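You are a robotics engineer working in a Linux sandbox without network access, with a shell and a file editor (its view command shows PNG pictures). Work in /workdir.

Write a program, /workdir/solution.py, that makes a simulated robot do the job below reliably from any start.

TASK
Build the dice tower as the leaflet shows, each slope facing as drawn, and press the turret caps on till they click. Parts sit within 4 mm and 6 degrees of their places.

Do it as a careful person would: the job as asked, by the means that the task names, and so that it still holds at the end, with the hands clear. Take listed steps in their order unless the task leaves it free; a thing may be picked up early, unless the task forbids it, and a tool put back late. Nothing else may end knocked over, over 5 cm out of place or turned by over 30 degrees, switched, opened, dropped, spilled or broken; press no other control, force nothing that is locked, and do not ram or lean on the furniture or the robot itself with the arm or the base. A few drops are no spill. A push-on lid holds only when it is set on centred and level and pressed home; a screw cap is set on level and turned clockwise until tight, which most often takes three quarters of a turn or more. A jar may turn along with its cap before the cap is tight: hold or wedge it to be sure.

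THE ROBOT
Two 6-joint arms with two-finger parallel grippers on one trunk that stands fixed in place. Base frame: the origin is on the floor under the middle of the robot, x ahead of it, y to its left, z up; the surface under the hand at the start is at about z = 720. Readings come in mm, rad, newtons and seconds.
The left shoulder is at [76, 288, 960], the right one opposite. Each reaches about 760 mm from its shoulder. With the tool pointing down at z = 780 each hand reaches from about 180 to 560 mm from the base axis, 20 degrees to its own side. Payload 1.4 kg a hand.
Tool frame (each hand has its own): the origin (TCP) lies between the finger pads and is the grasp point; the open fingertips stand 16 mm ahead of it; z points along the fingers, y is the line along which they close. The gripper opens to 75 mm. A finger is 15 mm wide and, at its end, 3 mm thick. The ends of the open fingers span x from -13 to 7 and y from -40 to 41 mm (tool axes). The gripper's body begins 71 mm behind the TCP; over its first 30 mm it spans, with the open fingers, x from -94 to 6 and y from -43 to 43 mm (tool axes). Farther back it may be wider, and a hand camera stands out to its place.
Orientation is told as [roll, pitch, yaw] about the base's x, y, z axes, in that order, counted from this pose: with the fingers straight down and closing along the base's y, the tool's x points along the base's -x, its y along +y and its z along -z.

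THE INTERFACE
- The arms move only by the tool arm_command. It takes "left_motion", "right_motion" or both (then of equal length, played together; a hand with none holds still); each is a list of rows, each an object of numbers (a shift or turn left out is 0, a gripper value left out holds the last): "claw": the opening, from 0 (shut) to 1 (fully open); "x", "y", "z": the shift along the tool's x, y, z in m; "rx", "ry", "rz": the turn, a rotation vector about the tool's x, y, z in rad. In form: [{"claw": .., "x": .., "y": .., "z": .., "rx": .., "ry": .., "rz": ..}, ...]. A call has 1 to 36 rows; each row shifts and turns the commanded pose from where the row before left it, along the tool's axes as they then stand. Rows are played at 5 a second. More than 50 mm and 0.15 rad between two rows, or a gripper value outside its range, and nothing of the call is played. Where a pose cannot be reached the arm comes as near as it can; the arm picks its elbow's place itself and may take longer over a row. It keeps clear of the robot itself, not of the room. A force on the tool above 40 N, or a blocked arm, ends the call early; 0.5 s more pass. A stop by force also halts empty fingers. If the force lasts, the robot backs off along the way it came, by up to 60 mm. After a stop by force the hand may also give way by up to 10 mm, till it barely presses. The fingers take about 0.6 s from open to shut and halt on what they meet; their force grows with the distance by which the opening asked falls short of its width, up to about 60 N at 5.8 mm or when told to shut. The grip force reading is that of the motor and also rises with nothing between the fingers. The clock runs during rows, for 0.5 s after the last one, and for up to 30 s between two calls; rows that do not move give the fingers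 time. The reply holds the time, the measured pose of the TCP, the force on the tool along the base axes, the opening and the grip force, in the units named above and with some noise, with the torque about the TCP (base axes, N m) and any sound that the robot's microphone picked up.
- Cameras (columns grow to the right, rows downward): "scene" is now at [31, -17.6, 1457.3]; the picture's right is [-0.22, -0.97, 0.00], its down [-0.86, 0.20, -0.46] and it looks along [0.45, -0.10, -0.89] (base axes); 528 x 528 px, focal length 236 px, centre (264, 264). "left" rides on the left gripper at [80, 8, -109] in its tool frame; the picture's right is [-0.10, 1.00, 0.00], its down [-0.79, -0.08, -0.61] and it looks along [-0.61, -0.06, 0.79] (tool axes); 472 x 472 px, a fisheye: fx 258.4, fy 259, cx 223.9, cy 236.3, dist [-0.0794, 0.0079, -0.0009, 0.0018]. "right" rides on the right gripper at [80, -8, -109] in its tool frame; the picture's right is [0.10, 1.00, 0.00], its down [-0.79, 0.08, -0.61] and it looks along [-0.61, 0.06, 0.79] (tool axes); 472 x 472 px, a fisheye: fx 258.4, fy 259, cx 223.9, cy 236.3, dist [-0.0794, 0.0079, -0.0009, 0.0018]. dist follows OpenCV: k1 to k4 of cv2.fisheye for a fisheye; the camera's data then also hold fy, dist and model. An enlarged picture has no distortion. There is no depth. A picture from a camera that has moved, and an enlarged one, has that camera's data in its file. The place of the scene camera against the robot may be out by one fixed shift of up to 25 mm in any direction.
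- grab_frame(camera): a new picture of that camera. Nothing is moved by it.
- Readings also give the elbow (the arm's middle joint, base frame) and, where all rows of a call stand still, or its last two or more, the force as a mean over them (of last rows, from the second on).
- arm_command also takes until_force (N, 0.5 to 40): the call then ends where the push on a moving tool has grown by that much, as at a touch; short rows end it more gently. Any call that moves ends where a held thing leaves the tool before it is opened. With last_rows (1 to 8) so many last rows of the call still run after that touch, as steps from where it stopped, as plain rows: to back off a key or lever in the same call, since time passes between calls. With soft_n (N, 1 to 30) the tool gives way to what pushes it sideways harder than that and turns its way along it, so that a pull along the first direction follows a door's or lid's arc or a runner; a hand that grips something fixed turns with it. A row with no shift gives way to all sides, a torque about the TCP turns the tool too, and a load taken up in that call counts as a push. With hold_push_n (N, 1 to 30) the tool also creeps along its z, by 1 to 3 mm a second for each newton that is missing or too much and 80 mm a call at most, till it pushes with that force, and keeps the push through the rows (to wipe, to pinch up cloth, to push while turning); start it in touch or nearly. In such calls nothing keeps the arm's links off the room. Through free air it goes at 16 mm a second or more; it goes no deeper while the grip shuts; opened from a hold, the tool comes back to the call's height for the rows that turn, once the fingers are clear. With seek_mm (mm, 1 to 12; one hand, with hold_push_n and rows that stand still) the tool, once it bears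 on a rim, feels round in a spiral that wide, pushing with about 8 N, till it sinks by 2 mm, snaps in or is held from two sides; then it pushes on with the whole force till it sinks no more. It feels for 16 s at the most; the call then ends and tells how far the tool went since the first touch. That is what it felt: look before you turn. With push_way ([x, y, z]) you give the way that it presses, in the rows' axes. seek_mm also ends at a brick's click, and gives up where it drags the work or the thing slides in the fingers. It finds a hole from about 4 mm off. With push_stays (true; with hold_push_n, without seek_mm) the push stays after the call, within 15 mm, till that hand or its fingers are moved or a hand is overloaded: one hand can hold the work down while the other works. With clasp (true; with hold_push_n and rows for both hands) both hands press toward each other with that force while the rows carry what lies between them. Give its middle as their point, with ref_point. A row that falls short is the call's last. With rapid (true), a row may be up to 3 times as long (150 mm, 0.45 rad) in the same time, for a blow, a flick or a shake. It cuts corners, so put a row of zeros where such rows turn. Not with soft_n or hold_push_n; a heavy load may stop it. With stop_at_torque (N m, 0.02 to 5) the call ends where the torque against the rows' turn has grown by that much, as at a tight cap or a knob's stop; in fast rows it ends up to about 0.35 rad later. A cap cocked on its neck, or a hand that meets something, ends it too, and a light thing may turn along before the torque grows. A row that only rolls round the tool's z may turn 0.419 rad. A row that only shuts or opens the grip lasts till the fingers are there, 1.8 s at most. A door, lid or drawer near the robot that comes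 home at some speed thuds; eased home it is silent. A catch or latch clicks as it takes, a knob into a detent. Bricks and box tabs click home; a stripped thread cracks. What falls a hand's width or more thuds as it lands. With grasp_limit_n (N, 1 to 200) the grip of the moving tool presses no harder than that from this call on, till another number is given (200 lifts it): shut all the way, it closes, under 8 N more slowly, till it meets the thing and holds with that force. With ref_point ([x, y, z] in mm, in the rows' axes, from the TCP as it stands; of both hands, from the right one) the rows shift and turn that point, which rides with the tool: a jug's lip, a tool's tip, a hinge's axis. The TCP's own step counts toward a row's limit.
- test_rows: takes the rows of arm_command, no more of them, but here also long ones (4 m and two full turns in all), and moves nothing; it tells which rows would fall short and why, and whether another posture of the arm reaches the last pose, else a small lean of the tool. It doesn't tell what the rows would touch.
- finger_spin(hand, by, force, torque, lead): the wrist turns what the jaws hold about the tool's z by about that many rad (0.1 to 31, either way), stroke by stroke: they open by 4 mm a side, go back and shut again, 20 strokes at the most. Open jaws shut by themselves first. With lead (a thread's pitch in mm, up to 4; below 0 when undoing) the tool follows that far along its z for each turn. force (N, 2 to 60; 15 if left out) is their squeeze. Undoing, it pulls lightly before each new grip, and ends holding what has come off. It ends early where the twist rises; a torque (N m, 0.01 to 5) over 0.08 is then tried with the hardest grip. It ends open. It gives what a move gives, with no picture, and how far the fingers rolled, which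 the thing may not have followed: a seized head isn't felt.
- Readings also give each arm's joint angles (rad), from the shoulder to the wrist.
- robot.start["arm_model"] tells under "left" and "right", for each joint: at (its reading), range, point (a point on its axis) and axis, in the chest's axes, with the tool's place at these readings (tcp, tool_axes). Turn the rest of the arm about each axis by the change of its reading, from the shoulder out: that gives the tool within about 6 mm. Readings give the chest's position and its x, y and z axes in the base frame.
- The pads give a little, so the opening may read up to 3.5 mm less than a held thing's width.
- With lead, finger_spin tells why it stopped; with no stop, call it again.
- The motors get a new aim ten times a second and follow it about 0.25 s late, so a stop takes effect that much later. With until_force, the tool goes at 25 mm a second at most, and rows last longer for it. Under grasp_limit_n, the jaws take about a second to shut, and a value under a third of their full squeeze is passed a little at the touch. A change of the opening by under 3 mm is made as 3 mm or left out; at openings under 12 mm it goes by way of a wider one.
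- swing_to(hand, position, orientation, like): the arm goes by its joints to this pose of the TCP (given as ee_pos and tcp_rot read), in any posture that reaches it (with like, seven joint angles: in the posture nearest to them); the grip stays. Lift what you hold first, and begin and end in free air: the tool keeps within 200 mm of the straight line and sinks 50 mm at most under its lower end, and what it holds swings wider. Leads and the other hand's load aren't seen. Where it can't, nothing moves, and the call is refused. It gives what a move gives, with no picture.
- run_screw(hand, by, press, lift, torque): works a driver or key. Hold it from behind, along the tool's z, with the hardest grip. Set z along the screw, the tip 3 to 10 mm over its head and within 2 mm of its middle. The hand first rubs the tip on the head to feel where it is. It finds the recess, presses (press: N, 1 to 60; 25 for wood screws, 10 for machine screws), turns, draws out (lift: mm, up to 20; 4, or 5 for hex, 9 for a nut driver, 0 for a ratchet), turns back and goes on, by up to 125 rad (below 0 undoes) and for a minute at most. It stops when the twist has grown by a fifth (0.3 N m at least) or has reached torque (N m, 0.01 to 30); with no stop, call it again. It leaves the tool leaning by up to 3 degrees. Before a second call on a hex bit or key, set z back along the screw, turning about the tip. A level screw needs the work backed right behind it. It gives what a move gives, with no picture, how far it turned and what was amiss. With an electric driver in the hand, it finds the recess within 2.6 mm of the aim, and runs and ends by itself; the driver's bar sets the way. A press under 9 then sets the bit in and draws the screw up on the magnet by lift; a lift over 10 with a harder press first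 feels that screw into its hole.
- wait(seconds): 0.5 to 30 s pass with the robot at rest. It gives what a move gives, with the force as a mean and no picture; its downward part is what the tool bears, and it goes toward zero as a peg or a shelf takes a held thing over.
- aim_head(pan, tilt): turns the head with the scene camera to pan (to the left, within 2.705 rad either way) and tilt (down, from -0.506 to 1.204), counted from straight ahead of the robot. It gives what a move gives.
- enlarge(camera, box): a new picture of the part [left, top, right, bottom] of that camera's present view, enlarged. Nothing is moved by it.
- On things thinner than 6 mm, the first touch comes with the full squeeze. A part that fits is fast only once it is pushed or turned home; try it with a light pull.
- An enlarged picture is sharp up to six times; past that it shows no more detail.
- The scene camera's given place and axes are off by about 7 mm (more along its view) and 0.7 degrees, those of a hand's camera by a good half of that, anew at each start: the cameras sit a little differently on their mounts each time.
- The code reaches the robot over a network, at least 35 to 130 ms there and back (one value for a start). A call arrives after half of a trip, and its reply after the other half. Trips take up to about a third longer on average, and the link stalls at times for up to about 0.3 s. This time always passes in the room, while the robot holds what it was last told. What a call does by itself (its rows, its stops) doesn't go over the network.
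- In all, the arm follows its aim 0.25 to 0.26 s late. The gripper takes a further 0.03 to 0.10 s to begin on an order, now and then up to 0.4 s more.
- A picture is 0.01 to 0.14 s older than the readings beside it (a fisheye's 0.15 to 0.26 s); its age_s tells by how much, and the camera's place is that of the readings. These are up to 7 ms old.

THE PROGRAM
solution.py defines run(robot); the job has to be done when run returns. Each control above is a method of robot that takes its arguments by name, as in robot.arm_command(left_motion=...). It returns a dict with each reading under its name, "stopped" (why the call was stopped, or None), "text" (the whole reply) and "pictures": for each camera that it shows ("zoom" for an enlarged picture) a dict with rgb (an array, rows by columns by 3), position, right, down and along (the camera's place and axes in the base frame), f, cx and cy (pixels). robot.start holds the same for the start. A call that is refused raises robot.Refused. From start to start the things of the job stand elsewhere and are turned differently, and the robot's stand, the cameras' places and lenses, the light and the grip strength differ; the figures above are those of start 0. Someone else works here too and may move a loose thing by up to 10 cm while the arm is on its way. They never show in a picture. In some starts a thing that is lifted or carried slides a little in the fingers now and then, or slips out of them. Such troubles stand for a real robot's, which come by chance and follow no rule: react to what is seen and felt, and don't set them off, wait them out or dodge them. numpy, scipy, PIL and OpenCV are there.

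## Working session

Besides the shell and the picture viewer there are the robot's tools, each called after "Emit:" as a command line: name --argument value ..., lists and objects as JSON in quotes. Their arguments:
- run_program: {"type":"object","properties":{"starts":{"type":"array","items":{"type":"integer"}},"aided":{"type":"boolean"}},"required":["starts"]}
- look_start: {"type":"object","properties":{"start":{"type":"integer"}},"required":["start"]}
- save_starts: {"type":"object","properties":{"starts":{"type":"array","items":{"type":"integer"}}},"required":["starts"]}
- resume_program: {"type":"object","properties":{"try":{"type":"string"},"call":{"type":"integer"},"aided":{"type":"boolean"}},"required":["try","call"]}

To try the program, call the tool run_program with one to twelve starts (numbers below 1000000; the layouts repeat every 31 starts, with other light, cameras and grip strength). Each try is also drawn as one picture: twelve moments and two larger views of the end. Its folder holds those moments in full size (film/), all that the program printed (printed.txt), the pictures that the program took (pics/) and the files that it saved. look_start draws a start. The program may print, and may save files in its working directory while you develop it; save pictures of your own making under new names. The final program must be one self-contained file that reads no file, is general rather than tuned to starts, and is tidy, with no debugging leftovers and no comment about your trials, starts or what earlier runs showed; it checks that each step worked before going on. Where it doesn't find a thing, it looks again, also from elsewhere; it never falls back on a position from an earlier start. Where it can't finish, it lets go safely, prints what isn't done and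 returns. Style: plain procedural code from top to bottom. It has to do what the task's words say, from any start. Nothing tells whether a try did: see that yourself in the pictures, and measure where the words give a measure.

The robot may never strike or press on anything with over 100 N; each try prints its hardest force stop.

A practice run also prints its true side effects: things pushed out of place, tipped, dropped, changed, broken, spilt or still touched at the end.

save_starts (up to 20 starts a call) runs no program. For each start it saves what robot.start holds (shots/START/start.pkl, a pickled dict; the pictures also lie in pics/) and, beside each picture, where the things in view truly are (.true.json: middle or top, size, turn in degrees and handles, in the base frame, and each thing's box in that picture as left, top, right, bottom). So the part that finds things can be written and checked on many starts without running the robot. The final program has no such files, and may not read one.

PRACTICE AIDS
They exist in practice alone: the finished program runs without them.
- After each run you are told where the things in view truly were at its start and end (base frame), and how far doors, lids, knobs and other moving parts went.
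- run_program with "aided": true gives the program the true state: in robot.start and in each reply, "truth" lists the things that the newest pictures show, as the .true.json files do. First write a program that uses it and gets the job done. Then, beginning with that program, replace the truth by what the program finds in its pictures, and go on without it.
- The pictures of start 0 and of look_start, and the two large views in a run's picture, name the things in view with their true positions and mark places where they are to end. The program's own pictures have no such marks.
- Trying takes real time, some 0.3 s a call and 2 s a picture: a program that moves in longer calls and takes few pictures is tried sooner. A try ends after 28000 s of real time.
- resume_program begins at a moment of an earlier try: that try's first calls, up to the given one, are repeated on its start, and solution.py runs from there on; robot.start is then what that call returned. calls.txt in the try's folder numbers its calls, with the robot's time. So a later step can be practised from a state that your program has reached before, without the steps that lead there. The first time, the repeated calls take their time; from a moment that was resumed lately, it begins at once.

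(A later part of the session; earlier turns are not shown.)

```bash
cd /workdir && cat src/5_room.py src/6_look.py src/7_plan.py
```

```text
# ---------------------------------------------------------------- keeping clear

MARGIN = 28.0
LEVERS = np.array([500, 500, 420, 300, 240, 140])
FINGER = KINDS["finger_b"].model
FINGER_POINTS = np.vstack([FINGER.edges[::2], FINGER.spots[:90], FINGER.corners])
HAND_BALLS = np.array([(x, y, -86, 17) for x in np.linspace(-83, -7, 6) for y in np.linspace(-33, 33, 5)]
                      + [(-44, 0, z, 37) for z in range(-125, -200, -24)]
                      + [(x, 0, -137, 17) for x in (0, 22, 44, 66)] + [(92, y, -125, 20) for y in (-9, 9)], float)
HAND_OUTLINE = np.array([(x, 0, z, 1.0) for x, z in ((5.6, 16), (-5.3, 16), (-16.6, 4), (-72, -52), (-96, -71), (106, -111))])


def finger_things(pose, gap):
    return [new_thing(kind, pose @ shift(0, side * gap / 2)) for kind, side in (("finger_a", -1), ("finger_b", 1))]


def arm_things(arm, joints=None):
    frames = arm_frames(arm, joints_now(arm) if joints is None else joints)
    return finger_things(frames[6], arm.gap) + [new_thing("hand", frames[6])] + [
        new_thing("limb", frames[k] @ shift(0, 0, -250)) for k in (2, 3)]


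def obstacles(arm):
    return [thing for thing in world.things if thing is not arm.held] + arm_things(other(arm))


def hand_balls(gap):
    """Balls that stand for the hand, as rows of place and radius in the tool's frame."""
    finger = np.c_[FINGER_POINTS + (0, gap / 2, 0), np.zeros(len(FINGER_POINTS))]
    return np.vstack([finger, finger * (1, -1, 1, 1), HAND_BALLS])


def distances(points, things, limit):
    """How far the points are from the nearest of the things, up to a limit."""
    least = np.full(points.shape[:-1], float(limit))
    for thing in things:
        shape, berth = KINDS[thing.kind].model, KINDS[thing.kind].berth
        middle = moved(thing.pose, shape.middle)
        close = np.einsum("...i,...i->...", points - middle, points - middle) < (shape.radius + berth + limit) ** 2
        if close.any():
            least[close] = np.minimum(least[close], box_distances(points[close], thing.pose, shape.boxes) - berth)
    return least


def clearance(arm, joints, gap, things, carried=None, floor=True):
    """For each row of joint angles, how far the arm and what it carries stay from the things and the table."""
    frames, balls = arm_frames(arm, joints), hand_balls(gap)
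    if carried is not None:
        shape = KINDS[carried.kind].model
        outside = moved(arm.grip, np.vstack([shape.spots[:120], shape.edges[::len(shape.edges) // 100 + 1]]))
        balls = np.vstack([balls, np.c_[outside, np.zeros(len(outside))]])
    forearm = np.array([(0, 0, z, 48.0) for z in range(-250, 51, 50)])
    points = np.concatenate([moved(frames[6], balls[:, :3]), moved(frames[3], forearm[:, :3])], -2)
    radii = np.r_[balls[:, 3], forearm[:, 3]]
    room = points[..., 2] - ground(points, 6) + (1.5 if floor else 50)
    for some, limit in ((radii == 0, MARGIN + 5), (radii > 0, 110)):
        room[:, some] = np.minimum(room[:, some], distances(points[:, some], things, limit))
    return (room - radii).min(-1)


def span(a, b):
    return length((a - b) * LEVERS)


def route(arm, goal):
    """Joint angles to go through, so that the arm comes to the goal by a short way with room to spare."""
    start, things = joints_now(arm), obstacles(arm)
    at_ends = clearance(arm, np.array([start, goal]), arm.gap, things, arm.held) - 2

    def free(a, b):
        steps = np.linspace(a, b, int(span(a, b) / 18) + 2)
        wanted = np.minimum(np.minimum(at_ends[0] + 0.1 * span(steps, start), at_ends[1] + 0.1 * span(steps, goal)), MARGIN)
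        return all((clearance(arm, steps[k::4], arm.gap, things, arm.held) >= wanted[k::4]).all()
                   for k in (2, 0, 1, 3) if k < len(steps))

    if free(start, goal):
        return [goal]
    trees, ways = [[(0.0, [start])], [(0.0, [goal])]], []
    for attempt in range(600):
        if len(ways) * attempt > 200:
            break
        share = np.clip(world.dice.uniform(-0.3, 1.3), 0, 1)
        via = start + share * (goal - start) + (world.dice.normal(size=6) * 30 - (0, 45, 20, 0, 0, 0)) * (1.5 + attempt / 40) / LEVERS
        via = np.clip(via, LOWEST + arm.offsets + 0.03, HIGHEST + arm.offsets - 0.03)
        if clearance(arm, via[None], arm.gap, things, arm.held)[0] < min(MARGIN, at_ends.min() + 5):
            continue
        reached = []
        for tree in trees:
            ranked = sorted(tree, key=lambda node: 0.6 * node[0] + span(node[1][-1], via))[:3]
            for cost, path in ranked:
                if free(path[-1], via):
                    tree.append((cost + span(path[-1], via) + 60, path + [via]))
                    reached.append(tree[-1])
                    break
        if len(reached) == 2:
            ways.append((reached[0][0] + reached[1][0], reached[0][1][1:-1] + reached[1][1][::-1]))
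    if not ways:
        raise Trouble(f"no free way for the {arm.name} arm")
    return min(ways, key=lambda way: way[0])[1]


def travel(arm, goal):
    if leeway(arm, goal) < -0.015:
        raise Trouble(f"the {arm.name} arm cannot reach so far")
    stops = [joints_now(arm), *route(arm, goal)]
    follow(arm, np.vstack([swing(arm, a, b) for a, b in zip(stops, stops[1:])]))


def park(arm):
    """Takes the arm out to its own side, where it hides nothing from the head."""
    rest = np.array([0.9 * arm.side, 0.3, 1.4, 1.3, 0, 0])
    if span(joints_now(arm), rest) > 60:
        travel(arm, rest)


def viewpoints(arm, point, nearest, farthest, things, room):
    """Joint angles that bring the point before the hand's camera with room around the arm, and the camera's places."""
    count, dice = 1200, world.dice
    toward = np.arctan2(*(point - arm.root[:3, 3])[1::-1])
    sight = turn(Z, toward + dice.uniform(-1.3, 1.3, count)) @ turn(Y, dice.uniform(-1.35, -0.1, count)) @ DOWN
    eyes = point - dice.uniform(nearest, farthest, (count, 1)) * sight[:, :3, 2]
    poses = sight @ turn(Z, dice.uniform(-0.8, 0.8, count)) @ turn(Y, 0.25)
    poses[:, :3, 3] = eyes - poses[:, :3, :3] @ arm.mount[:3, 3]
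    joints = joints_for(arm, poses)
    i = np.flatnonzero(leeway(arm, joints) > 0.12)[:220]
    i = i[clearance(arm, joints[i], arm.gap, things) > min(room, MARGIN)]
    i = i[(distances(moved(poses[i], HAND_BALLS[:, :3]), things, room + 40) - HAND_BALLS[:, 3]).min(-1) > room]
    return joints[i], eyes[i]


def share_in_sight(eyes, points, things):
    """For each eye, the share of the points that none of the things hide."""
    pairs = np.repeat(eyes, len(points), 0), np.tile(points, (len(eyes), 1))
    clear = np.ones(len(pairs[0]), bool)
    for thing in things:
        clear[clear] = ~hidden(KINDS[thing.kind].model.solids, *(moved(inverse(thing.pose), ends[clear]) for ends in pairs))
    return clear.reshape(len(eyes), len(points)).mean(1)


# ---------------------------------------------------------------- taking pictures

def enlarged(camera, pose, points, radius):
    """An enlarged picture of what lies within a radius of some points, from a camera at this pose."""
    lens, local = world.lenses[camera], moved(inverse(pose), np.atleast_2d(points))
    angles = np.arctan2(length(local[:, :2]), local[:, 2])
    spread = angles * np.polyval([*lens["dist"][::-1], 1], angles ** 2) if "dist" in lens else np.tan(angles)
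    places = (lens["cx"], lens["cy"]) + lens["f"] * spread[:, None] * unit(local[:, :2])
    margins, size = lens["f"] * radius / length(local)[:, None], len(lens["rgb"])
    low, high = (places - margins).min(0), (places + margins).max(0)
    half = int(np.clip((high - low).max() / 2, size / 12, size / 3))
    left, top = np.clip((low + high) / 2, half, size - half).astype(int) - half
    box = [int(left), int(top), int(left) + 2 * half, int(top) + 2 * half]
    return world.robot.enlarge(camera=camera, box=box)["pictures"]["zoom"]


def hand_view(arm, points, radius, mm=0.0, degrees=0.0):
    pose = hand_pose(arm) @ arm.mount
    return as_view(enlarged(arm.name, pose, points, radius), hinge(pose, np.atleast_2d(points).mean(0), mm, degrees))


def head_view(point, radius, mm=0.0, degrees=0.0):
    return as_view(enlarged("scene", world.head, point, radius), hinge(world.head, point, mm, degrees))


def overview():
    """The whole table in one picture, put together from six enlarged ones."""
    places = [np.array([x, y, TABLE + 20]) for x in (330, 640) for y in (400, 0, -400)]
    tiles = [enlarged("scene", world.head, place, 0.31 * length(place - world.head[:3, 3])) for place in places]
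    corners = np.array([(-tile["cx"], -tile["cy"]) for tile in tiles])
    first = corners.min(0)
    width, height = (corners.max(0) - first + len(tiles[0]["rgb"])).astype(int)
    rgb = np.zeros((height, width, 3), np.uint8)
    for tile, corner in zip(tiles, corners):
        scale = tiles[0]["f"] / tile["f"]
        place = np.c_[np.eye(2) * scale, (corner + 0.5) * scale - 0.5 - first]
        cv2.warpAffine(tile["rgb"], place, (int(width), int(height)), rgb, cv2.INTER_CUBIC, cv2.BORDER_TRANSPARENT)
    return as_view(dict(rgb=rgb, f=tiles[0]["f"], cx=-first[0], cy=-first[1]), [link(world.head)])


# ---------------------------------------------------------------- calibration

def find_mount(arm):
    """Finds where the camera sits on the hand, from its picture of the open fingers."""
    pose = hand_pose(arm)
    picture = enlarged(arm.name, pose @ arm.mount, moved(pose, (0, 0, -15)), 75)
    view = as_view(picture, [link(arm.mount, (3, 3, 7), 0.3)])
    fingers = as_screens(finger_things(np.eye(4), arm.gap))
    search([view], fingers, view.chain[0], count=6000)
    fit([view], fingers, reaches=(3, 3, 2, 2))
    arm.mount = chained(view.chain)


def sight_base(arm, base, doubt):
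    """The joint readings and the base's pose before the hand's camera, or None if it doesn't show well."""
    middle = moved(base.pose, (50, 0, 30))
    view = hand_view(arm, middle, 170)
    screens = as_screens([thing for thing in world.things if thing is not base] + finger_things(hand_pose(arm), arm.gap))
    part = body(KINDS["base"].model, hinge(base.pose, middle, 5 * doubt, doubt))
    search([view], [part], part.chain[0], screens, 9000)
    fit([view], [part], screens, (5, 4, 3, 3, 2, 2))
    return (arm, arm.reading, inverse(chained(view.chain)) @ chained(part.chain)) if part.agree > 0.55 else None


def calibrate(sightings, base, mounts):
    """Finds the joint offsets, camera mounts and place of the base that explain the sightings best."""
    first, about = base.pose, shift(50, 0, 30)
    doubts = np.r_[np.tile([*[0.025] * 6, 0.7, 0.7, 1.2, 0.007, 0.007, 0.007], 2), 25, 25, 0.03]

    def misfit(scaled):
        values = scaled * doubts
        for arm, mount, own in zip(world.arms, mounts, values[:24].reshape(2, 12)):
            arm.offsets, arm.mount = own[:6], mount @ from_step(own[6:])
        base.pose = shift(*first[:2, 3] + values[24:26], TABLE) @ turn(Z, heading(first) + values[26])
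        errors = [to_step(inverse(base.pose @ about) @ tool_pose(arm, reading + arm.offsets) @ arm.mount @ seen @ about)
                  for arm, reading, seen in sightings]
        return np.r_[(np.array(errors) / (0.7, 0.7, 0.7, 0.003, 0.003, 0.003)).ravel(), scaled]

    if np.abs(misfit(least_squares(misfit, np.zeros(len(doubts)), loss="soft_l1", f_scale=2.0).x)).max() > 9:
        raise Trouble("the sightings of the base do not agree")


def calibrate_arms(base):
    """Looks at the base from several postures of each arm, and learns from that where the hands truly are."""
    for arm in world.arms:
        find_mount(arm)
    mounts, sightings = [arm.mount for arm in world.arms], []
    for arm in world.arms:
        postures, _ = viewpoints(arm, moved(base.pose, (50, 0, 30)), 280, 420, obstacles(arm), 45)
        apart, seen = span(postures, joints_now(arm)).max() - span(postures, joints_now(arm)), 0
        for _ in range(10):
            posture = postures[apart.argmax()]
            apart = span(postures, posture) if not seen else np.minimum(apart, span(postures, posture))
            travel(arm, posture)
            sighting = sight_base(arm, base, 3 if not seen else 1.5)
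            if sighting:
                sightings.append(sighting)
                calibrate(sightings, base, mounts)
                seen += 1
            if seen == 6:
                break
        park(arm)
        if seen < 3:
            raise Trouble(f"the {arm.name} hand's camera does not find the base")


def calibrate_head(view, base, rack, base_as_seen):
    """Shifts the head's camera so that it sees the base where the hands have found it."""
    correction = shift(*base.pose[:2, 3], 0) @ turn(Z, heading(base.pose) - heading(base_as_seen)) @ shift(
        *-base_as_seen[:2, 3], TABLE - base_as_seen[2, 3])
    view.chain, rough = hinge(correction @ world.head, base.pose[:3, 3], 5, 0.8), correction @ rack.pose
    bodies = [body(KINDS["base"].model, [link(base.pose)]),
              body(KINDS["full_rack"].model, [link(shift(*rough[:2, 3], TABLE) @ turn(Z, heading(rough)), (8, 8, 0), (0, 0, 1.5))])]
    search([view], bodies[:1], view.chain[0])
    search([view], bodies[1:], bodies[1].chain[0])
    fit([view], bodies)
    if min(item.agree for item in bodies) < 0.45:
        raise Trouble("the head does not see the base and the rack where they were")
    world.head, rack.pose = chained(view.chain), chained(bodies[1].chain)
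    view.chain = [link(world.head)]


# ---------------------------------------------------------------- planning grasps

PAD = 8.0
ACROSS = {X: turn(Z, np.pi / 2), Y: np.eye(4), Z: turn(X, np.pi / 2)}


def hold(point, width, cost, across=ACROSS[Y], pad=PAD, tilts=range(0, 360, 10)):
    """A point of a part that may lie between the pads, pad ahead of the TCP, with the tool tilted by these degrees."""
    poses = shift(*point) @ across @ turn(Y, np.radians(tilts))[:, None] @ spins(2) @ shift(0, 0, -pad)
    return [Record(pose=pose, width=width, cost=cost) for pose in poses.reshape(-1, 4, 4)]


SLOPE_HOLDS = ([hold((x, 0, 26), 58, abs(x) / 60) for x in (-20, -10, 0, 10, 20)]
               + [hold((0, y, 28), 66, 3, ACROSS[X]) for y in (-23.5, 23.5)]
               + [hold((0, y, 22), 44, 3, ACROSS[Z]) for y in (-21, 21)])
PANEL_HOLDS = [hold((x, 0, z), 4, abs(x) / 50 + (z - 118) / 20) for x in (-20, 0, 20) for z in (118, 123, 127)]
HOLDS = dict(
    base=[hold((x, y, 20), 10, abs(x - 75) / 40) for x in (80, 110, 150) for y in (-57, 57)],
    ramp=SLOPE_HOLDS, chute=SLOPE_HOLDS, wall=PANEL_HOLDS, window=PANEL_HOLDS, gate=PANEL_HOLDS,
    post=([hold((0, 0, z), 18, (z - 120) / 40) for z in (120, 130, 138)]
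          + [hold((2, 0, z), 18, 3 + (125 - z) / 30, pad=11) for z in (60, 125)]),
    crown=[hold((0, 52, z), 12, (z - 19) / 6) for z in (20, 22)],
    cap=([hold((0, 0, z), 22, (z - 8.5) / 6, pad=10.5, tilts=range(35, 330, 5)) for z in (8.5, 10.5)]
         + [hold((0, 0, 15.2), 30.5, 5, ACROSS[Z], 11, np.arange(0, 30, 2.5))]
         + [hold((0, 0, 8), 24, 7, turn(X, askew), 10.5, range(40, 330, 10)) for askew in (-0.27, 0.27)]),
    fence=[hold((x, 0, 24), 6, abs(x) / 50) for x in (-20, 0, 20)])
# How a part may be set down on its way, to be taken anew.
STAGES = dict(base=[UPRIGHT], ramp=[UPRIGHT, *SIDEWAYS], chute=[UPRIGHT, *SIDEWAYS], post=[PRONE], crown=[UPRIGHT],
              cap=[UPRIGHT, PRONE])


def grasps_of(kind):
    """The grasps in which the hand keeps clear of the part: the tool's pose in the part's frame, a width and a cost."""
    grasps = []
    for grasp in sum(HOLDS[kind], []):
        balls = hand_balls(grasp.width + 2)
        room = box_distances(moved(grasp.pose, balls[:, :3]), np.eye(4), KINDS[kind].model.boxes) - balls[:, 3]
        if kind == "cap" or room.min() > 0.5:
            grasps.append(grasp)
    return grasps


def place_at(pose, rise, aside=(0, 0), lean=1.25, cost=0.0, step=None):
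    """Where a part may lie. It comes down from rise above it, which it may reach from aside; lean limits the tool."""
    return Record(pose=pose, rise=rise, aside=aside, lean=lean, cost=cost, step=step)


def seat_place(step, base_pose):
    rise = max(step.entries[0] + 25, KINDS[step.kind].rise)
    return place_at(base_pose @ step.seat, rise, base_pose[:2, :2] @ step.aside, step.lean, step=step)


def openings(width):
    """A narrow and a wide opening of the fingers for a thing of this width."""
    return min(max(width + 8, 13), OPEN), min(width + 20, OPEN)


def tool_poses(kind, place, grasps):
    """The tool's poses at a place, for each turn of the part that looks the same and each grasp."""
    return (place.pose @ spins(KINDS[kind].folds))[:, None] @ np.array([grasp.pose for grasp in grasps])


def grasp_costs(arm, kind, place, grasps):
    """How awkward each of those poses is for the arm; infinite where it cannot take them."""
    tools = tool_poses(kind, place, grasps)
    lean, askew = np.arccos(-tools[..., 2, 2].clip(-1, 1)), np.abs(tools[..., 2, 1])
    lowest = (tools[..., 2, :] @ HAND_OUTLINE.T).min(-1) - askew * [grasp.width / 2 + 7 for grasp in grasps]
    fit_for = (lean < place.lean) & (askew < (0.65 if kind != "cap" else 0.1)) & (lowest > ground(place.pose[:3, 3]))
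    costs, extra = np.full(lean.shape, np.inf), 0
    for above in (shift(), shift(*place.aside, place.rise)):
        joints = joints_for(arm, above @ tools[fit_for])
        spare = leeway(arm, joints)
        extra = extra + np.where(spare > 0.03, 3 * np.exp(-spare / 0.09) + 0.15 * np.nan_to_num(joints[:, 4]) ** 2, np.inf)
    costs[fit_for] = extra + (1.5 * (lean / place.lean) ** 2 + 6 * askew + [grasp.cost for grasp in grasps])[fit_for]
    return costs


def room_at(arm, kind, grasp, tool, rise, gap, things):
    """The least room that the open hand has in a grasp and on the way up from it."""
    heights = np.r_[0, 7, np.arange(15, rise, 15), rise]
    joints = joints_for(arm, np.array([lifted(tool, height) for height in heights]))
    itself = [new_thing(kind, tool @ inverse(grasp.pose))] if kind != "cap" else []
    if leeway(arm, joints).min() < 0 or clearance(arm, joints[:6], gap, itself).min() < 0.8:
        return -1.0
    return clearance(arm, joints, gap, things, floor=False).min()


def holder_of(part):
    return next((arm for arm in world.arms if arm.held is part), None)


def plan_hop(part, goals, stages):
    """The first hop of the easiest way to bring a part to one of the goals, perhaps by way of other places.

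    Gives the arm, the grasp, the tool's pose at the start, the place to go to and the tool's pose there; or None.
    """
    holder = holder_of(part)
    grasps = world.grasps[part.kind] + ([Record(pose=inverse(holder.grip), width=holder.gap, cost=0.0)] if holder else [])
    places = [place_at(part.pose, part.rise), *goals, *stages]
    things = [thing for thing in world.things if thing is not part]
    costs = np.array([[grasp_costs(arm, part.kind, place, grasps) for arm in world.arms] for place in places], np.float32)
    checked = np.zeros(costs.shape, bool)
    costs[0] += np.array([[[1.5 * part.failures.count(arm.name)]] for arm in world.arms])
    costs += world.dice.uniform(0, min(len(part.failures), 3) * 0.6, len(grasps))
    if holder:
        costs[0], checked[0] = np.inf, True
        costs[0, world.arms.index(holder), 0, -1] = 0
    easiest, tolls = costs.min(2), np.array([place.cost for place in places])
    for _ in range(1500):
        onward = [np.where([place in goals for place in places], tolls, np.inf)]
        carried = []
        for _ in range(4):
            carried.append((easiest + onward[-1][:, None, None]).min(0))
            onward.append((easiest + carried[-1]).min((1, 2)) + tolls + 4)
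        hops = int(np.argmin([costs_left[0] for costs_left in onward]))
        if not np.isfinite(onward[hops][0]):
            break
        visits, here = [], 0
        for left in range(hops - 1, -1, -1):
            a, g = np.unravel_index((easiest[here] + carried[left]).argmin(), easiest[here].shape)
            there = (easiest[:, a, g] + onward[left]).argmin()
            visits += [(p, a, costs[p, a, :, g].argmin(), g) for p in (here, there)]
            here = there
        tools = [tool_poses(part.kind, places[p], [grasps[g]])[s, 0] for p, _, s, g in visits]
        doubtful = [(visit, tool) for visit, tool in zip(visits, tools) if not checked[visit]]
        if not doubtful:
            return world.arms[visits[0][1]], grasps[visits[0][3]], tools[0], places[visits[1][0]], tools[1]
        for (p, a, s, g), tool in doubtful:
            room = room_at(world.arms[a], part.kind, grasps[g], tool, places[p].rise, grasps[g].width + 5, things)
            costs[p, a, s, g] += np.inf if room < 1.2 else 2.5 / (room - 0.7) + max(10 - room, 0) / 10 - 0.8
            checked[p, a, s, g], easiest[p, a, g] = True, costs[p, a, :, g].min()
    return None


def footprint(kind, poses):
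    shape = KINDS[kind].model
    return moved(poses, np.vstack([shape.edges[::len(shape.edges) // 60 + 1], shape.spots[:40]])) * (1, 1, 0)


def set_on_table(kind, poses):
    """Those of the poses at which a part rests level on the table or on a board, raised to that height."""
    rim = footprint(kind, poses)
    levels = np.array([ground(rim + (x, y, 0)) for x, y in product((-9, 9), (-9, 9))])
    poses = poses.copy()
    poses[:, 2, 3] += levels.max((0, 2))
    return poses[(np.ptp(levels, axis=(0, 2)) == 0) & (depth_inside(world.table, rim).min(1) > 25)]


def free_places(part, count, margin, rest=UPRIGHT):
    """Places where a part can rest, away from all else and from the building site."""
    dice, tries = world.dice, 1500
    poses = turn(Z, dice.uniform(-np.pi, np.pi, tries)) @ resting(part.kind, rest)
    poses[:, :2, 3] += dice.uniform((220, -450), (600, 520), (tries, 2))
    poses = set_on_table(part.kind, poses)
    rim = footprint(part.kind, poses) + (TABLE + 14) * UP
    room = distances(rim, [thing for thing in world.things if thing is not part], 100).min(1)
    if part.kind != "base":
        room = np.minimum(room, distances(rim, [new_thing("base", world.site)], 160).min(1) - 50)
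    return [place_at(poses[k], KINDS[part.kind].rise, cost=20 / room[k]) for k in np.flatnonzero(room > margin)[:count]]


def stages_for(part):
    """Places to set a part down on its way. Caps apart, one that stands upright is kept so."""
    rests = [rest for rest in STAGES.get(part.kind, []) if rest is UPRIGHT or part.kind == "cap" or part.pose[2, 2] < 0.9]
    return [place for rest in rests for place in free_places(part, 40, 25 if part.kind == "base" else 40, rest)]
```

```bash
cd /workdir && cat src/9_job.py
```

```text
# ---------------------------------------------------------------- taking and setting down

def even_weights(upright=1.0, span=25.0):
    """How much an error counts along and about the room's axes."""
    return np.diag([1, 1, upright, 25, 25, span])


def find_in_fingers(arm):
    """Sees how the held part lies, which may have slid or swung between the pads; tells whether it shows."""
    part, pad, fits = arm.held, shift(0, 0, PAD), []
    view, screens = hand_view(arm, moved(part.pose, KINDS[part.kind].model.corners), 15), screens_besides(part)
    for swung, doubt in ((0, 2), (0, 6), (-0.2, 4), (0.2, 4), (-0.4, 4), (0.4, 4)):
        pose = hand_pose(arm) @ pad @ turn(Y, swung) @ inverse(pad) @ arm.grip
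        fits.append(identify([view], part.kind, pose, doubt, 1.25 * doubt, screens, 0.25, 1))
        if fits[-1][1] > 0.7:
            break
    pose, quality = max(fits, key=lambda item: item[1] + 0.05 * (item is fits[0]))
    if quality > 0.45:
        set_pose(part, pose)
        arm.grip = inverse(hand_pose(arm)) @ pose
    return quality > 0.45


def check_grip(arm):
    part, before = arm.held, arm.grip
    if not find_in_fingers(arm):
        raise Trouble(f"the {part.kind} does not show in the fingers")
    if not near(part.kind, before, arm.grip, 7, 7):
        raise Replan


def sight_for_taking(arm, part, planned, *doubts):
    if not look_at_part(arm, part, *doubts):
        raise Trouble(f"the {part.kind} is not where it was")
    if not near(part.kind, planned, part.pose, 16, 16):
        raise Replan


def take(arm, part, grasp, tool):
    """Takes a part with the tool at the given pose, and lifts it free. The hand pauses where the room gets narrow."""
    planned, held_at = part.pose, inverse(part.pose) @ tool
    narrow, wide = openings(grasp.width)
    others = [thing for thing in obstacles(arm) if thing is not part]
    room = [room_at(arm, part.kind, grasp, tool, part.rise, gap, others) for gap in (narrow, wide)]
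    set_fingers(arm, wide if room[1] > min(4, room[0] - 0.5) else narrow)
    travel(arm, joints_for(arm, lifted(tool, part.rise)))
    sight_for_taking(arm, part, planned, (4, 4, 3), 1 if part.racked else 3, 0.035)
    line_up(arm, lifted(part.pose @ held_at, part.rise), (0, 0, PAD), even_weights(0.3), 2.5)
    heights = np.arange(0, part.rise, 3)
    joints = joints_for(arm, np.array([lifted(part.pose @ held_at, height) for height in heights]))
    tight = heights[clearance(arm, joints, arm.gap, obstacles(arm), floor=False) < 6.5]
    for height, pace in [(tight.max() + 3, 14), (0, 6)] if len(tight) else [(0, 10)]:
        glide(arm, lifted(part.pose @ held_at, height or 1.5), pace, free=height > 0)
        sight_for_taking(arm, part, planned, 1.5, 0.7 if part.racked else 1.5)
        line_up(arm, lifted(part.pose @ held_at, height), (0, 0, PAD), even_weights(0.4 if height else 0.8), 1.1)
    set_fingers(arm, 0)
    if not max(grasp.width - 4, EMPTY) < arm.gap < grasp.width + 3:
        raise Trouble(f"the fingers have missed the {part.kind}")
    arm.held, arm.grip, part.home = part, inverse(held_at), part.pose
    rise, part.rise, part.racked = part.rise, KINDS[part.kind].rise, False
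    glide(arm, lifted(hand_pose(arm), rise), 10, free=False)
    check_grip(arm)


def let_go(arm, rise):
    """Takes all strain off the arm, opens the fingers and draws them up."""
    arm.held = None
    follow(arm, [joints_now(arm)], free=False)
    set_fingers(arm, openings(arm.gap + 1.5)[0])
    glide(arm, lifted(hand_pose(arm), rise), free=False)


def same_turn(kind, pose, like):
    """The pose of a part, turned in the way that looks the same and comes nearest to another pose."""
    turned = pose @ spins(KINDS[kind].folds)
    return untwisted(kind, turned[np.einsum("nij,ij->n", turned[:, :3, :3], like[:3, :3]).argmax()], like)


def lower_onto(arm, pose, rise):
    """Sets the held part down at a pose from right above it, and lets go."""
    goal = same_turn(arm.held.kind, pose, arm.held.pose) @ inverse(arm.grip)
    glide(arm, lifted(goal, 9))
    line_up(arm, lifted(goal, 7), arm.grip[:3, 3], np.diag([0.3, 0.3, 0.5, 50, 50, 20]), 1.3)
    glide(arm, lifted(goal, -5), 4, free=False)
    let_go(arm, rise)


def set_down(arm, place, tool):
    part = arm.held
    travel(arm, joints_for(arm, lifted(tool, place.rise)))
    check_grip(arm)
    lower_onto(arm, place.pose, place.rise)
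    if not look_at_part(arm, part, (3, 3, 2), 3):
        raise Trouble(f"the {part.kind} does not stand as it was set down")
    part.sure = True


def put_back(arm):
    """Sets the held part down where it was taken from."""
    part = arm.held
    travel(arm, joints_for(arm, lifted(part.home, part.rise) @ inverse(arm.grip)))
    lower_onto(arm, part.home, part.rise)
    part.sure = part.kind == "base"


def drag(part):
    """Presses the shut fingers on a part that cannot be taken, and draws it toward open ground within reach."""
    dice, others = world.dice, [thing for thing in world.things if thing is not part]
    spots, ways = moved(part.pose, KINDS[part.kind].model.spots[:300]), 60 * spins(16)[:, :3, 0]
    top = spots[spots[:, 2] > spots[:, 2].max() - 3]
    point = top[length(top - middle_of(part)).argmin()]
    room = np.mean([distances(spots + 3 * UP + share * ways[:, None], others, 40).min(1) for share in (0.2, 0.5, 1)], 0)
    way = ways[(room - length(point + ways - (380, 0, TABLE)) / 8 + dice.uniform(0, 5, len(ways))).argmax()]
    tools = turn(Z, dice.uniform(-np.pi, np.pi, 200)) @ turn(Y, np.linspace(0, 0.9, 200) * dice.choice(SIGNS, 200)) @ DOWN
    tools[:, :3, 3] = point - 16 * tools[:, :3, 2]
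    for tool, arm in product(tools, world.arms):
        poses = np.array([lifted(tool, 50), tool, shift(*way / 2) @ tool, shift(*way) @ tool, shift(*way + 50 * UP) @ tool])
        joints = joints_for(arm, poses)
        if leeway(arm, joints).min() > 0.05 and clearance(arm, joints, 0, others, floor=False).min() > 3:
            park(other(arm))
            set_fingers(arm, 0)
            travel(arm, joints[0])
            glide(arm, lifted(tool, 6), 10)
            line_up(arm, lifted(tool, 6), (0, 0, 16), even_weights(0.3), 1.5)
            for pose in poses[1], poses[3]:
                glide(arm, pose, 5, beyond=strain(arm, joints[2], -7 * UP, (0, 0, 16)), free=False)
            glide(arm, poses[4], free=False)
            part.pose, part.sure = shift(*way) @ part.pose, False
            return survey()
    raise Trouble(f"no way to take the {part.kind}")


# ---------------------------------------------------------------- building a part in

def post_watch(arm, step):
    """Brings the other hand to where its camera sees best how the held part meets its seat."""
    part, edges = arm.held, KINDS[step.kind].model.edges
    seat = same_turn(part.kind, the_base().pose @ step.seat, part.pose)
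    hovering, lower = lifted(seat, step.entries[-1] + 4), edges[edges[:, 2] < 30]
    tools = np.array([hovering, seat]) @ inverse(arm.grip)
    marks = moved(hovering, lower[::len(lower) // 30 + 1])
    marks = np.vstack([marks, marks[::2] * (1, 1, 0) + (hovering[2, 3] - 3) * UP])
    postures = [joints for joints in joints_for(arm, tools) if leeway(arm, joints) > -0.1]
    watch(other(arm), part, marks, moved(tools[0], arm.mount[:3, 3]), postures)


def look_at_work(arm, part, point):
    """Fits a part and the tower together, in the pictures of all three cameras.

    Gives the views and how well the part fits.
    """
    base, parts, radius = the_base(), built_in(), max(KINDS[part.kind].model.radius + 15, 80)
    views = [hand_view(arm, point, radius), hand_view(other(arm), point, radius, 2.5, 0.5), head_view(point, 130, 2.5, 0.3)]
    stand = hinge(base.pose, point, 2.0, 0.5)
    tower = [body(KINDS["base"].model, stand)] + [
        body(KINDS[thing.kind].model, stand + hinge(thing.seat, thing.seat[:3, 3], 0.3, 0.4)) for thing in parts]
    work = body(KINDS[part.kind].model, hinge(part.pose, middle_of(part), 2.0, 2.0))
    screens = screens_besides(base, part, *parts)
    for view, loose in zip(views, (stand[0], views[1].chain[0], views[2].chain[0])):
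        search([view], tower, loose, screens + [work], 2000)
    search(views, [work], work.chain[0], screens + tower)
    fit(views, tower + [work], screens, (4, 3, 2, 2))
    if np.average([item.agree for item in tower], weights=[item.count + 1 for item in tower]) < 0.45:
        raise Trouble("the tower is not where it was")
    for thing, fitted in zip(parts, tower[1:]):
        thing.seat = chained(fitted.chain[2:])
        if fitted.count > 200 and fitted.agree < 0.25:
            thing.step, thing.sure = None, False
            raise Trouble(f"the {thing.kind} has left its place")
    set_pose(base, chained(stand))
    part.pose = untwisted(part.kind, chained(work.chain), part.pose)
    for view in views:
        view.chain = [link(chained(view.chain))]
    return views, work.agree


def entry_pose(step, part, height):
    """The pose for a part at a height over its seat, allowing for how the posts that guide it lean."""
    nominal = np.array([(x, y, 167.0) for x, y in step.guides])
    lean = np.eye(4)
    if len(nominal):
        tops = np.array([moved(post.seat, (0, 0, 159)) for post in all_of("post")])
        tops = tops[length(tops - nominal[:, None]).argmin(1)]
        a, b = ((points - points.mean(0)) @ (1, 1j, 0) for points in (nominal, tops))
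        lean = shift(*tops.mean(0)[:2]) @ turn(Z, np.angle(np.vdot(a, b) + 1)) @ shift(*-nominal.mean(0)[:2])
    return same_turn(part.kind, the_base().pose @ lean @ lifted(step.seat, height), part.pose)


def height_over(step, part):
    return moved(inverse(the_base().pose), part.pose[:3, 3])[2] - step.seat[2, 3]


def hover_at(arm, step, entry, within):
    """Lines the held part up just over an entry, such that turning the shoulder alone leads it in."""
    part = arm.held
    for _ in range(4):
        if look_at_work(arm, part, entry_pose(step, part, entry)[:3, 3])[1] < 0.45:
            raise Trouble(f"the {part.kind} is not in the fingers as it was")
        arm.grip = inverse(hand_pose(arm)) @ part.pose
        joints, foot = joints_for(arm, entry_pose(step, part, entry) @ inverse(arm.grip)), arm.grip[:3, 3]
        if leeway(arm, joints) < -0.01:
            raise Trouble(f"the {arm.name} arm cannot hold the {part.kind} over its place")
        sink = jacobian(arm, joints, foot)[:3, 1]
        goal = tool_pose(arm, joints + np.eye(6)[1] * 3.5 / sink[2])
        weights = even_weights(0.25, max(step.span, 4))
        weights[:2, 2] = -sink[:2] / sink[2]
        far = length(moved(goal, foot) - part.pose[:3, 3])
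        if far > 12:
            glide(arm, lifted(goal, 2), 10)
        error = line_up(arm, goal, foot, weights, within if far < 12 else max(within, 1.3))
        if far < 4 and error < 2 * within:
            break
    return sink[2]


def push_on(arm, force, point):
    """Pushes with a force from where the tool is."""
    follow(arm, [joints_now(arm)], beyond=strain(arm, joints_now(arm), np.array(force, float), point), free=False)


def lower_to(arm, step, height):
    """Slides the held part down to a height over its seat, and eases it on where it sticks. Tells if it got there."""
    part, stalls = arm.held, 0
    while stalls < 3:
        before = height_over(step, part)
        if before < height + (2 if height == 0 else 3):
            return True
        next_height = max(before - 30, height - (3 if height == 0 else 0))
        glide(arm, entry_pose(step, part, next_height) @ inverse(arm.grip), 7, free=False)
        if before - height_over(step, part) < max(0.3 * (before - next_height), 1):
            stalls += 1
            for angle in np.arange(4) * np.pi / 2 + stalls * np.pi / 4:
                push_on(arm, (1.8 * np.cos(angle), 1.8 * np.sin(angle), -4 - 2 * stalls), arm.grip[:3, 3])
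                if height_over(step, part) < max(before - 4, height + 2):
                    break
    return False


def press_cap(arm, step, clicks):
    """Presses harder and harder till there is a further click."""
    for force in (6, 11, 16, 21, 26, 31):
        if world.clicks == clicks:
            push_on(arm, (0, 0, -force), arm.grip[:3, 3])
    return world.clicks > clicks or height_over(step, arm.held) < 1.5


def slide_in(arm, step):
    """Leads the held part through its entries and down to its seat. Tells if it got there."""
    clicks = world.clicks
    for entry, then in zip(step.entries, [height + 8 for height in step.entries[1:]] + [0]):
        sink = hover_at(arm, step, entry, step.within if then == 0 else 1.3)
        depth = height_over(step, arm.held) - entry + 5
        follow(arm, joints_now(arm) - np.outer(eased(3), np.eye(6)[1]) * depth / sink, free=False)
        if step.kind == "cap":
            return lower_to(arm, step, 4) and press_cap(arm, step, clicks)
        if not lower_to(arm, step, then):
            return False
    push_on(arm, (0, 0, -6), arm.grip[:3, 3])
    return True


def note_if_seated(part, step):
    """Notes a part as built in if it lies in its place; tells whether it does."""
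    seat = inverse(the_base().pose) @ part.pose
    if near(part.kind, step.seat, seat, 3, 4.5):
        part.step, part.seat = step, seat
    return part.step is step


def check_seat(arm, part, step):
    """Looks whether a part that has been let go sits in its place, if need be again from elsewhere."""
    seat = same_turn(part.kind, step.seat, inverse(the_base().pose) @ part.pose)
    for again in (False, True):
        if again:
            watch(arm, part, marks_on(part), (hand_pose(other(arm)) @ other(arm).mount)[:3, 3], [joints_now(other(arm))])
        views, quality = look_at_work(arm, part, middle_of(part))
        seated = body(KINDS[part.kind].model, hinge(the_base().pose @ seat, middle_of(part), 0.4, 0.4))
        fit(views, [seated], screens_besides(part), (3, 2, 2))
        if seated.agree > quality - 0.02:
            part.pose, quality = chained(seated.chain), seated.agree
        if quality > 0.45 and note_if_seated(part, step):
            return
    raise Trouble(f"the {part.kind} does not sit right")


def build_in(arm, place, tool):
    part, step = arm.held, place.step
    travel(arm, joints_for(arm, shift(*place.aside, place.rise) @ tool))
    check_grip(arm)
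    post_watch(arm, step)
    for _ in range(3):
        if slide_in(arm, step):
            break
        glide(arm, lifted(hand_pose(arm), step.entries[0] + 14 - height_over(step, part)), 8, free=False)
    else:
        raise Trouble(f"the {part.kind} does not go into its place")
    part.rise = place.rise
    let_go(arm, min(place.rise, 153 - step.seat[2, 3] if step.kind in ("ramp", "chute") else 70) + 10)
    check_seat(arm, part, step)


# ---------------------------------------------------------------- the job

def hop(parts, goals):
    """Moves the first of the parts that can be taken one hop toward one of the goals; tells whether it is there."""
    for part in parts:
        holder = holder_of(part)
        if not holder and not part.sure:
            look_closely(part)
            raise Replan
        if not holder and not part.racked:
            set_pose(part, settled(part.kind, part.pose, 5))
        plan = plan_hop(part, goals, stages_for(part))
        if plan:
            break
        if holder:
            put_back(holder)
            raise Replan
    else:
        lying = [part for part in parts if not part.racked and part.kind != "base" and middle_of(part)[2] < TABLE + 42]
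        if not lying:
            raise Trouble(f"no way to take the {parts[0].kind}")
        drag(lying[0])
        raise Replan
    arm, grasp, start, place, end = plan
    try:
        park(other(arm))
        if not holder:
            take(arm, part, grasp, start)
        (build_in if place.step else set_down)(arm, place, end)
    except Trouble:
        part.failures.append(arm.name)
        part.sure = part.racked or part.kind == "base"
        raise
    return place in goals


def back_off(arm):
    """After trouble: strikes off a part that has fallen, opens the fingers unless they hold one, and rises clear."""
    if arm.held and arm.gap < EMPTY:
        part, arm.held = arm.held, None
        if part.kind == "base":
            set_pose(part, shift(*part.pose[:2, 3], TABLE) @ turn(Z, heading(part.pose)))
        else:
            world.things.remove(part)
    if arm.held:
        find_in_fingers(arm)
    elif EMPTY < arm.gap < OPEN - 10:
        set_fingers(arm, openings(arm.gap)[0])
    for _ in range(8):
        higher = lifted(hand_pose(arm), 25)
        room = clearance(arm, joints_now(arm)[None], arm.gap, obstacles(arm), arm.held)[0]
        if room > 18 or leeway(arm, joints_for(arm, higher)) < 0:
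            break
        glide(arm, higher, free=False)


def building_site():
    """The best place for the base where both arms reach every seat, and the parts that are in its way."""
    sites = np.array([shift(x, y) @ turn(Z, yaw) for x, y, yaw in product(
        (340, 360, 380, 400, 420), range(-170, 20, 20), (-0.35, -0.22, -0.08))])
    found = []
    for pose in set_on_table("base", sites):
        there = [new_thing("base", pose)]
        in_the_way = [part for part in loose_parts()
                      if distances(moved(part.pose, KINDS[part.kind].model.corners), there, 99).min() < 45]
        work = sum(10 if part.racked else 1 for part in in_the_way) + 0.7 * (not near("base", the_base().pose, pose, 20, 7))
        awkward = length((pose[:2, 3] - (380, -75)) / 70) + abs(heading(pose) + 0.22) * 3
        found.append((work + awkward, pose, in_the_way))
    if not found:
        raise Trouble("there is no level place to build on")
    return min(found, key=lambda item: item[0])[1:]


def ready_base():
    """Tells whether the base stands free on the building site; if not, makes one hop toward that."""
    base, held = the_base(), next((arm.held for arm in world.arms if arm.held), None)
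    world.site, in_the_way = building_site()
    if near("base", base.pose, world.site, 20, 7) and (held.kind == STEPS[0].kind if held else not in_the_way):
        return True
    part = held or (in_the_way + [base])[0]
    if part is base:
        hop([base], [place_at(world.site, KINDS["base"].rise)])
    else:
        hop([part], [place for place in free_places(part, 200, 45) if min(
            length(place.pose[:2, 3] - arm.root[:2, 3]) for arm in world.arms) < 400][:30])
    return False


def do_step():
    """One hop toward having the first open step done; tells whether it is."""
    if not built_in() and not ready_base():
        return False
    step = open_steps()[0]
    for arm in world.arms:
        if arm.held and arm.held.kind != step.kind:
            put_back(arm)
    parts = [part for part in all_of(step.kind) if not part.step]
    if not parts:
        hunt(step.kind)
        return False
    if any(part.sure and not holder_of(part) and note_if_seated(part, step) for part in parts):
        return True
    seat = seat_place(step, the_base().pose)
    parts.sort(key=lambda part: (len(part.failures) // 2, length(middle_of(part) - seat.pose[:3, 3])))
    begun = [part for part in parts if holder_of(part)] + [part for part in parts if near(step.kind, seat.pose, part.pose, 40, 30)]
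    return hop(begun[:1] or parts, [seat])


def persist():
    """Works at the next step till it is done, and takes stock anew after each trouble."""
    troubles, upset = 0, False
    for _ in range(36):
        try:
            if upset:
                for arm in world.arms:
                    back_off(arm)
                survey()
                upset = False
            if do_step():
                return
        except Replan:
            continue
        except (Trouble, ValueError) as trouble:
            troubles, upset = troubles + 1, True
            if troubles > 8:
                raise Trouble(trouble)
            print(f"Trying again: {trouble}.")
    raise Trouble("no progress")


def withdraw(arm):
    """Sets down what the hand still holds, and takes it clear of the tower."""
    try:
        if open_steps():
            back_off(arm)
        if arm.held:
            put_back(arm)
        park(arm)
    except Trouble as trouble:
        print(f"The {arm.name} hand is not clear: {trouble}.")


def set_up(robot):
    world.robot, world.lenses, world.dice = robot, robot.start["pictures"], np.random.default_rng(0)
    world.arms = [new_arm("left", 1), new_arm("right", -1)]
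    world.things, world.mirages, world.boards, world.clicks = [new_thing("mast", shift(0, 0, TABLE))], [], [], 0
    world.grasps = {kind: grasps_of(kind) for kind in HOLDS}
    note(robot.start)
    for arm in world.arms:
        arm.mount = inverse(hand_pose(arm)) @ camera_pose(world.lenses[arm.name])
    for arm in world.arms:
        aim_afresh(arm)


def run(robot):
    set_up(robot)
    try:
        get_bearings()
        for _ in range(2 * len(STEPS)):
            if open_steps():
                persist()
    except Trouble as trouble:
        print(f"Stopped: {trouble}.")
    for arm in world.arms:
        withdraw(arm)
    if open_steps():
        print(f"Not built in: {', '.join(step.kind for step in open_steps())}.")
    else:
        print("The tower is built.")
```

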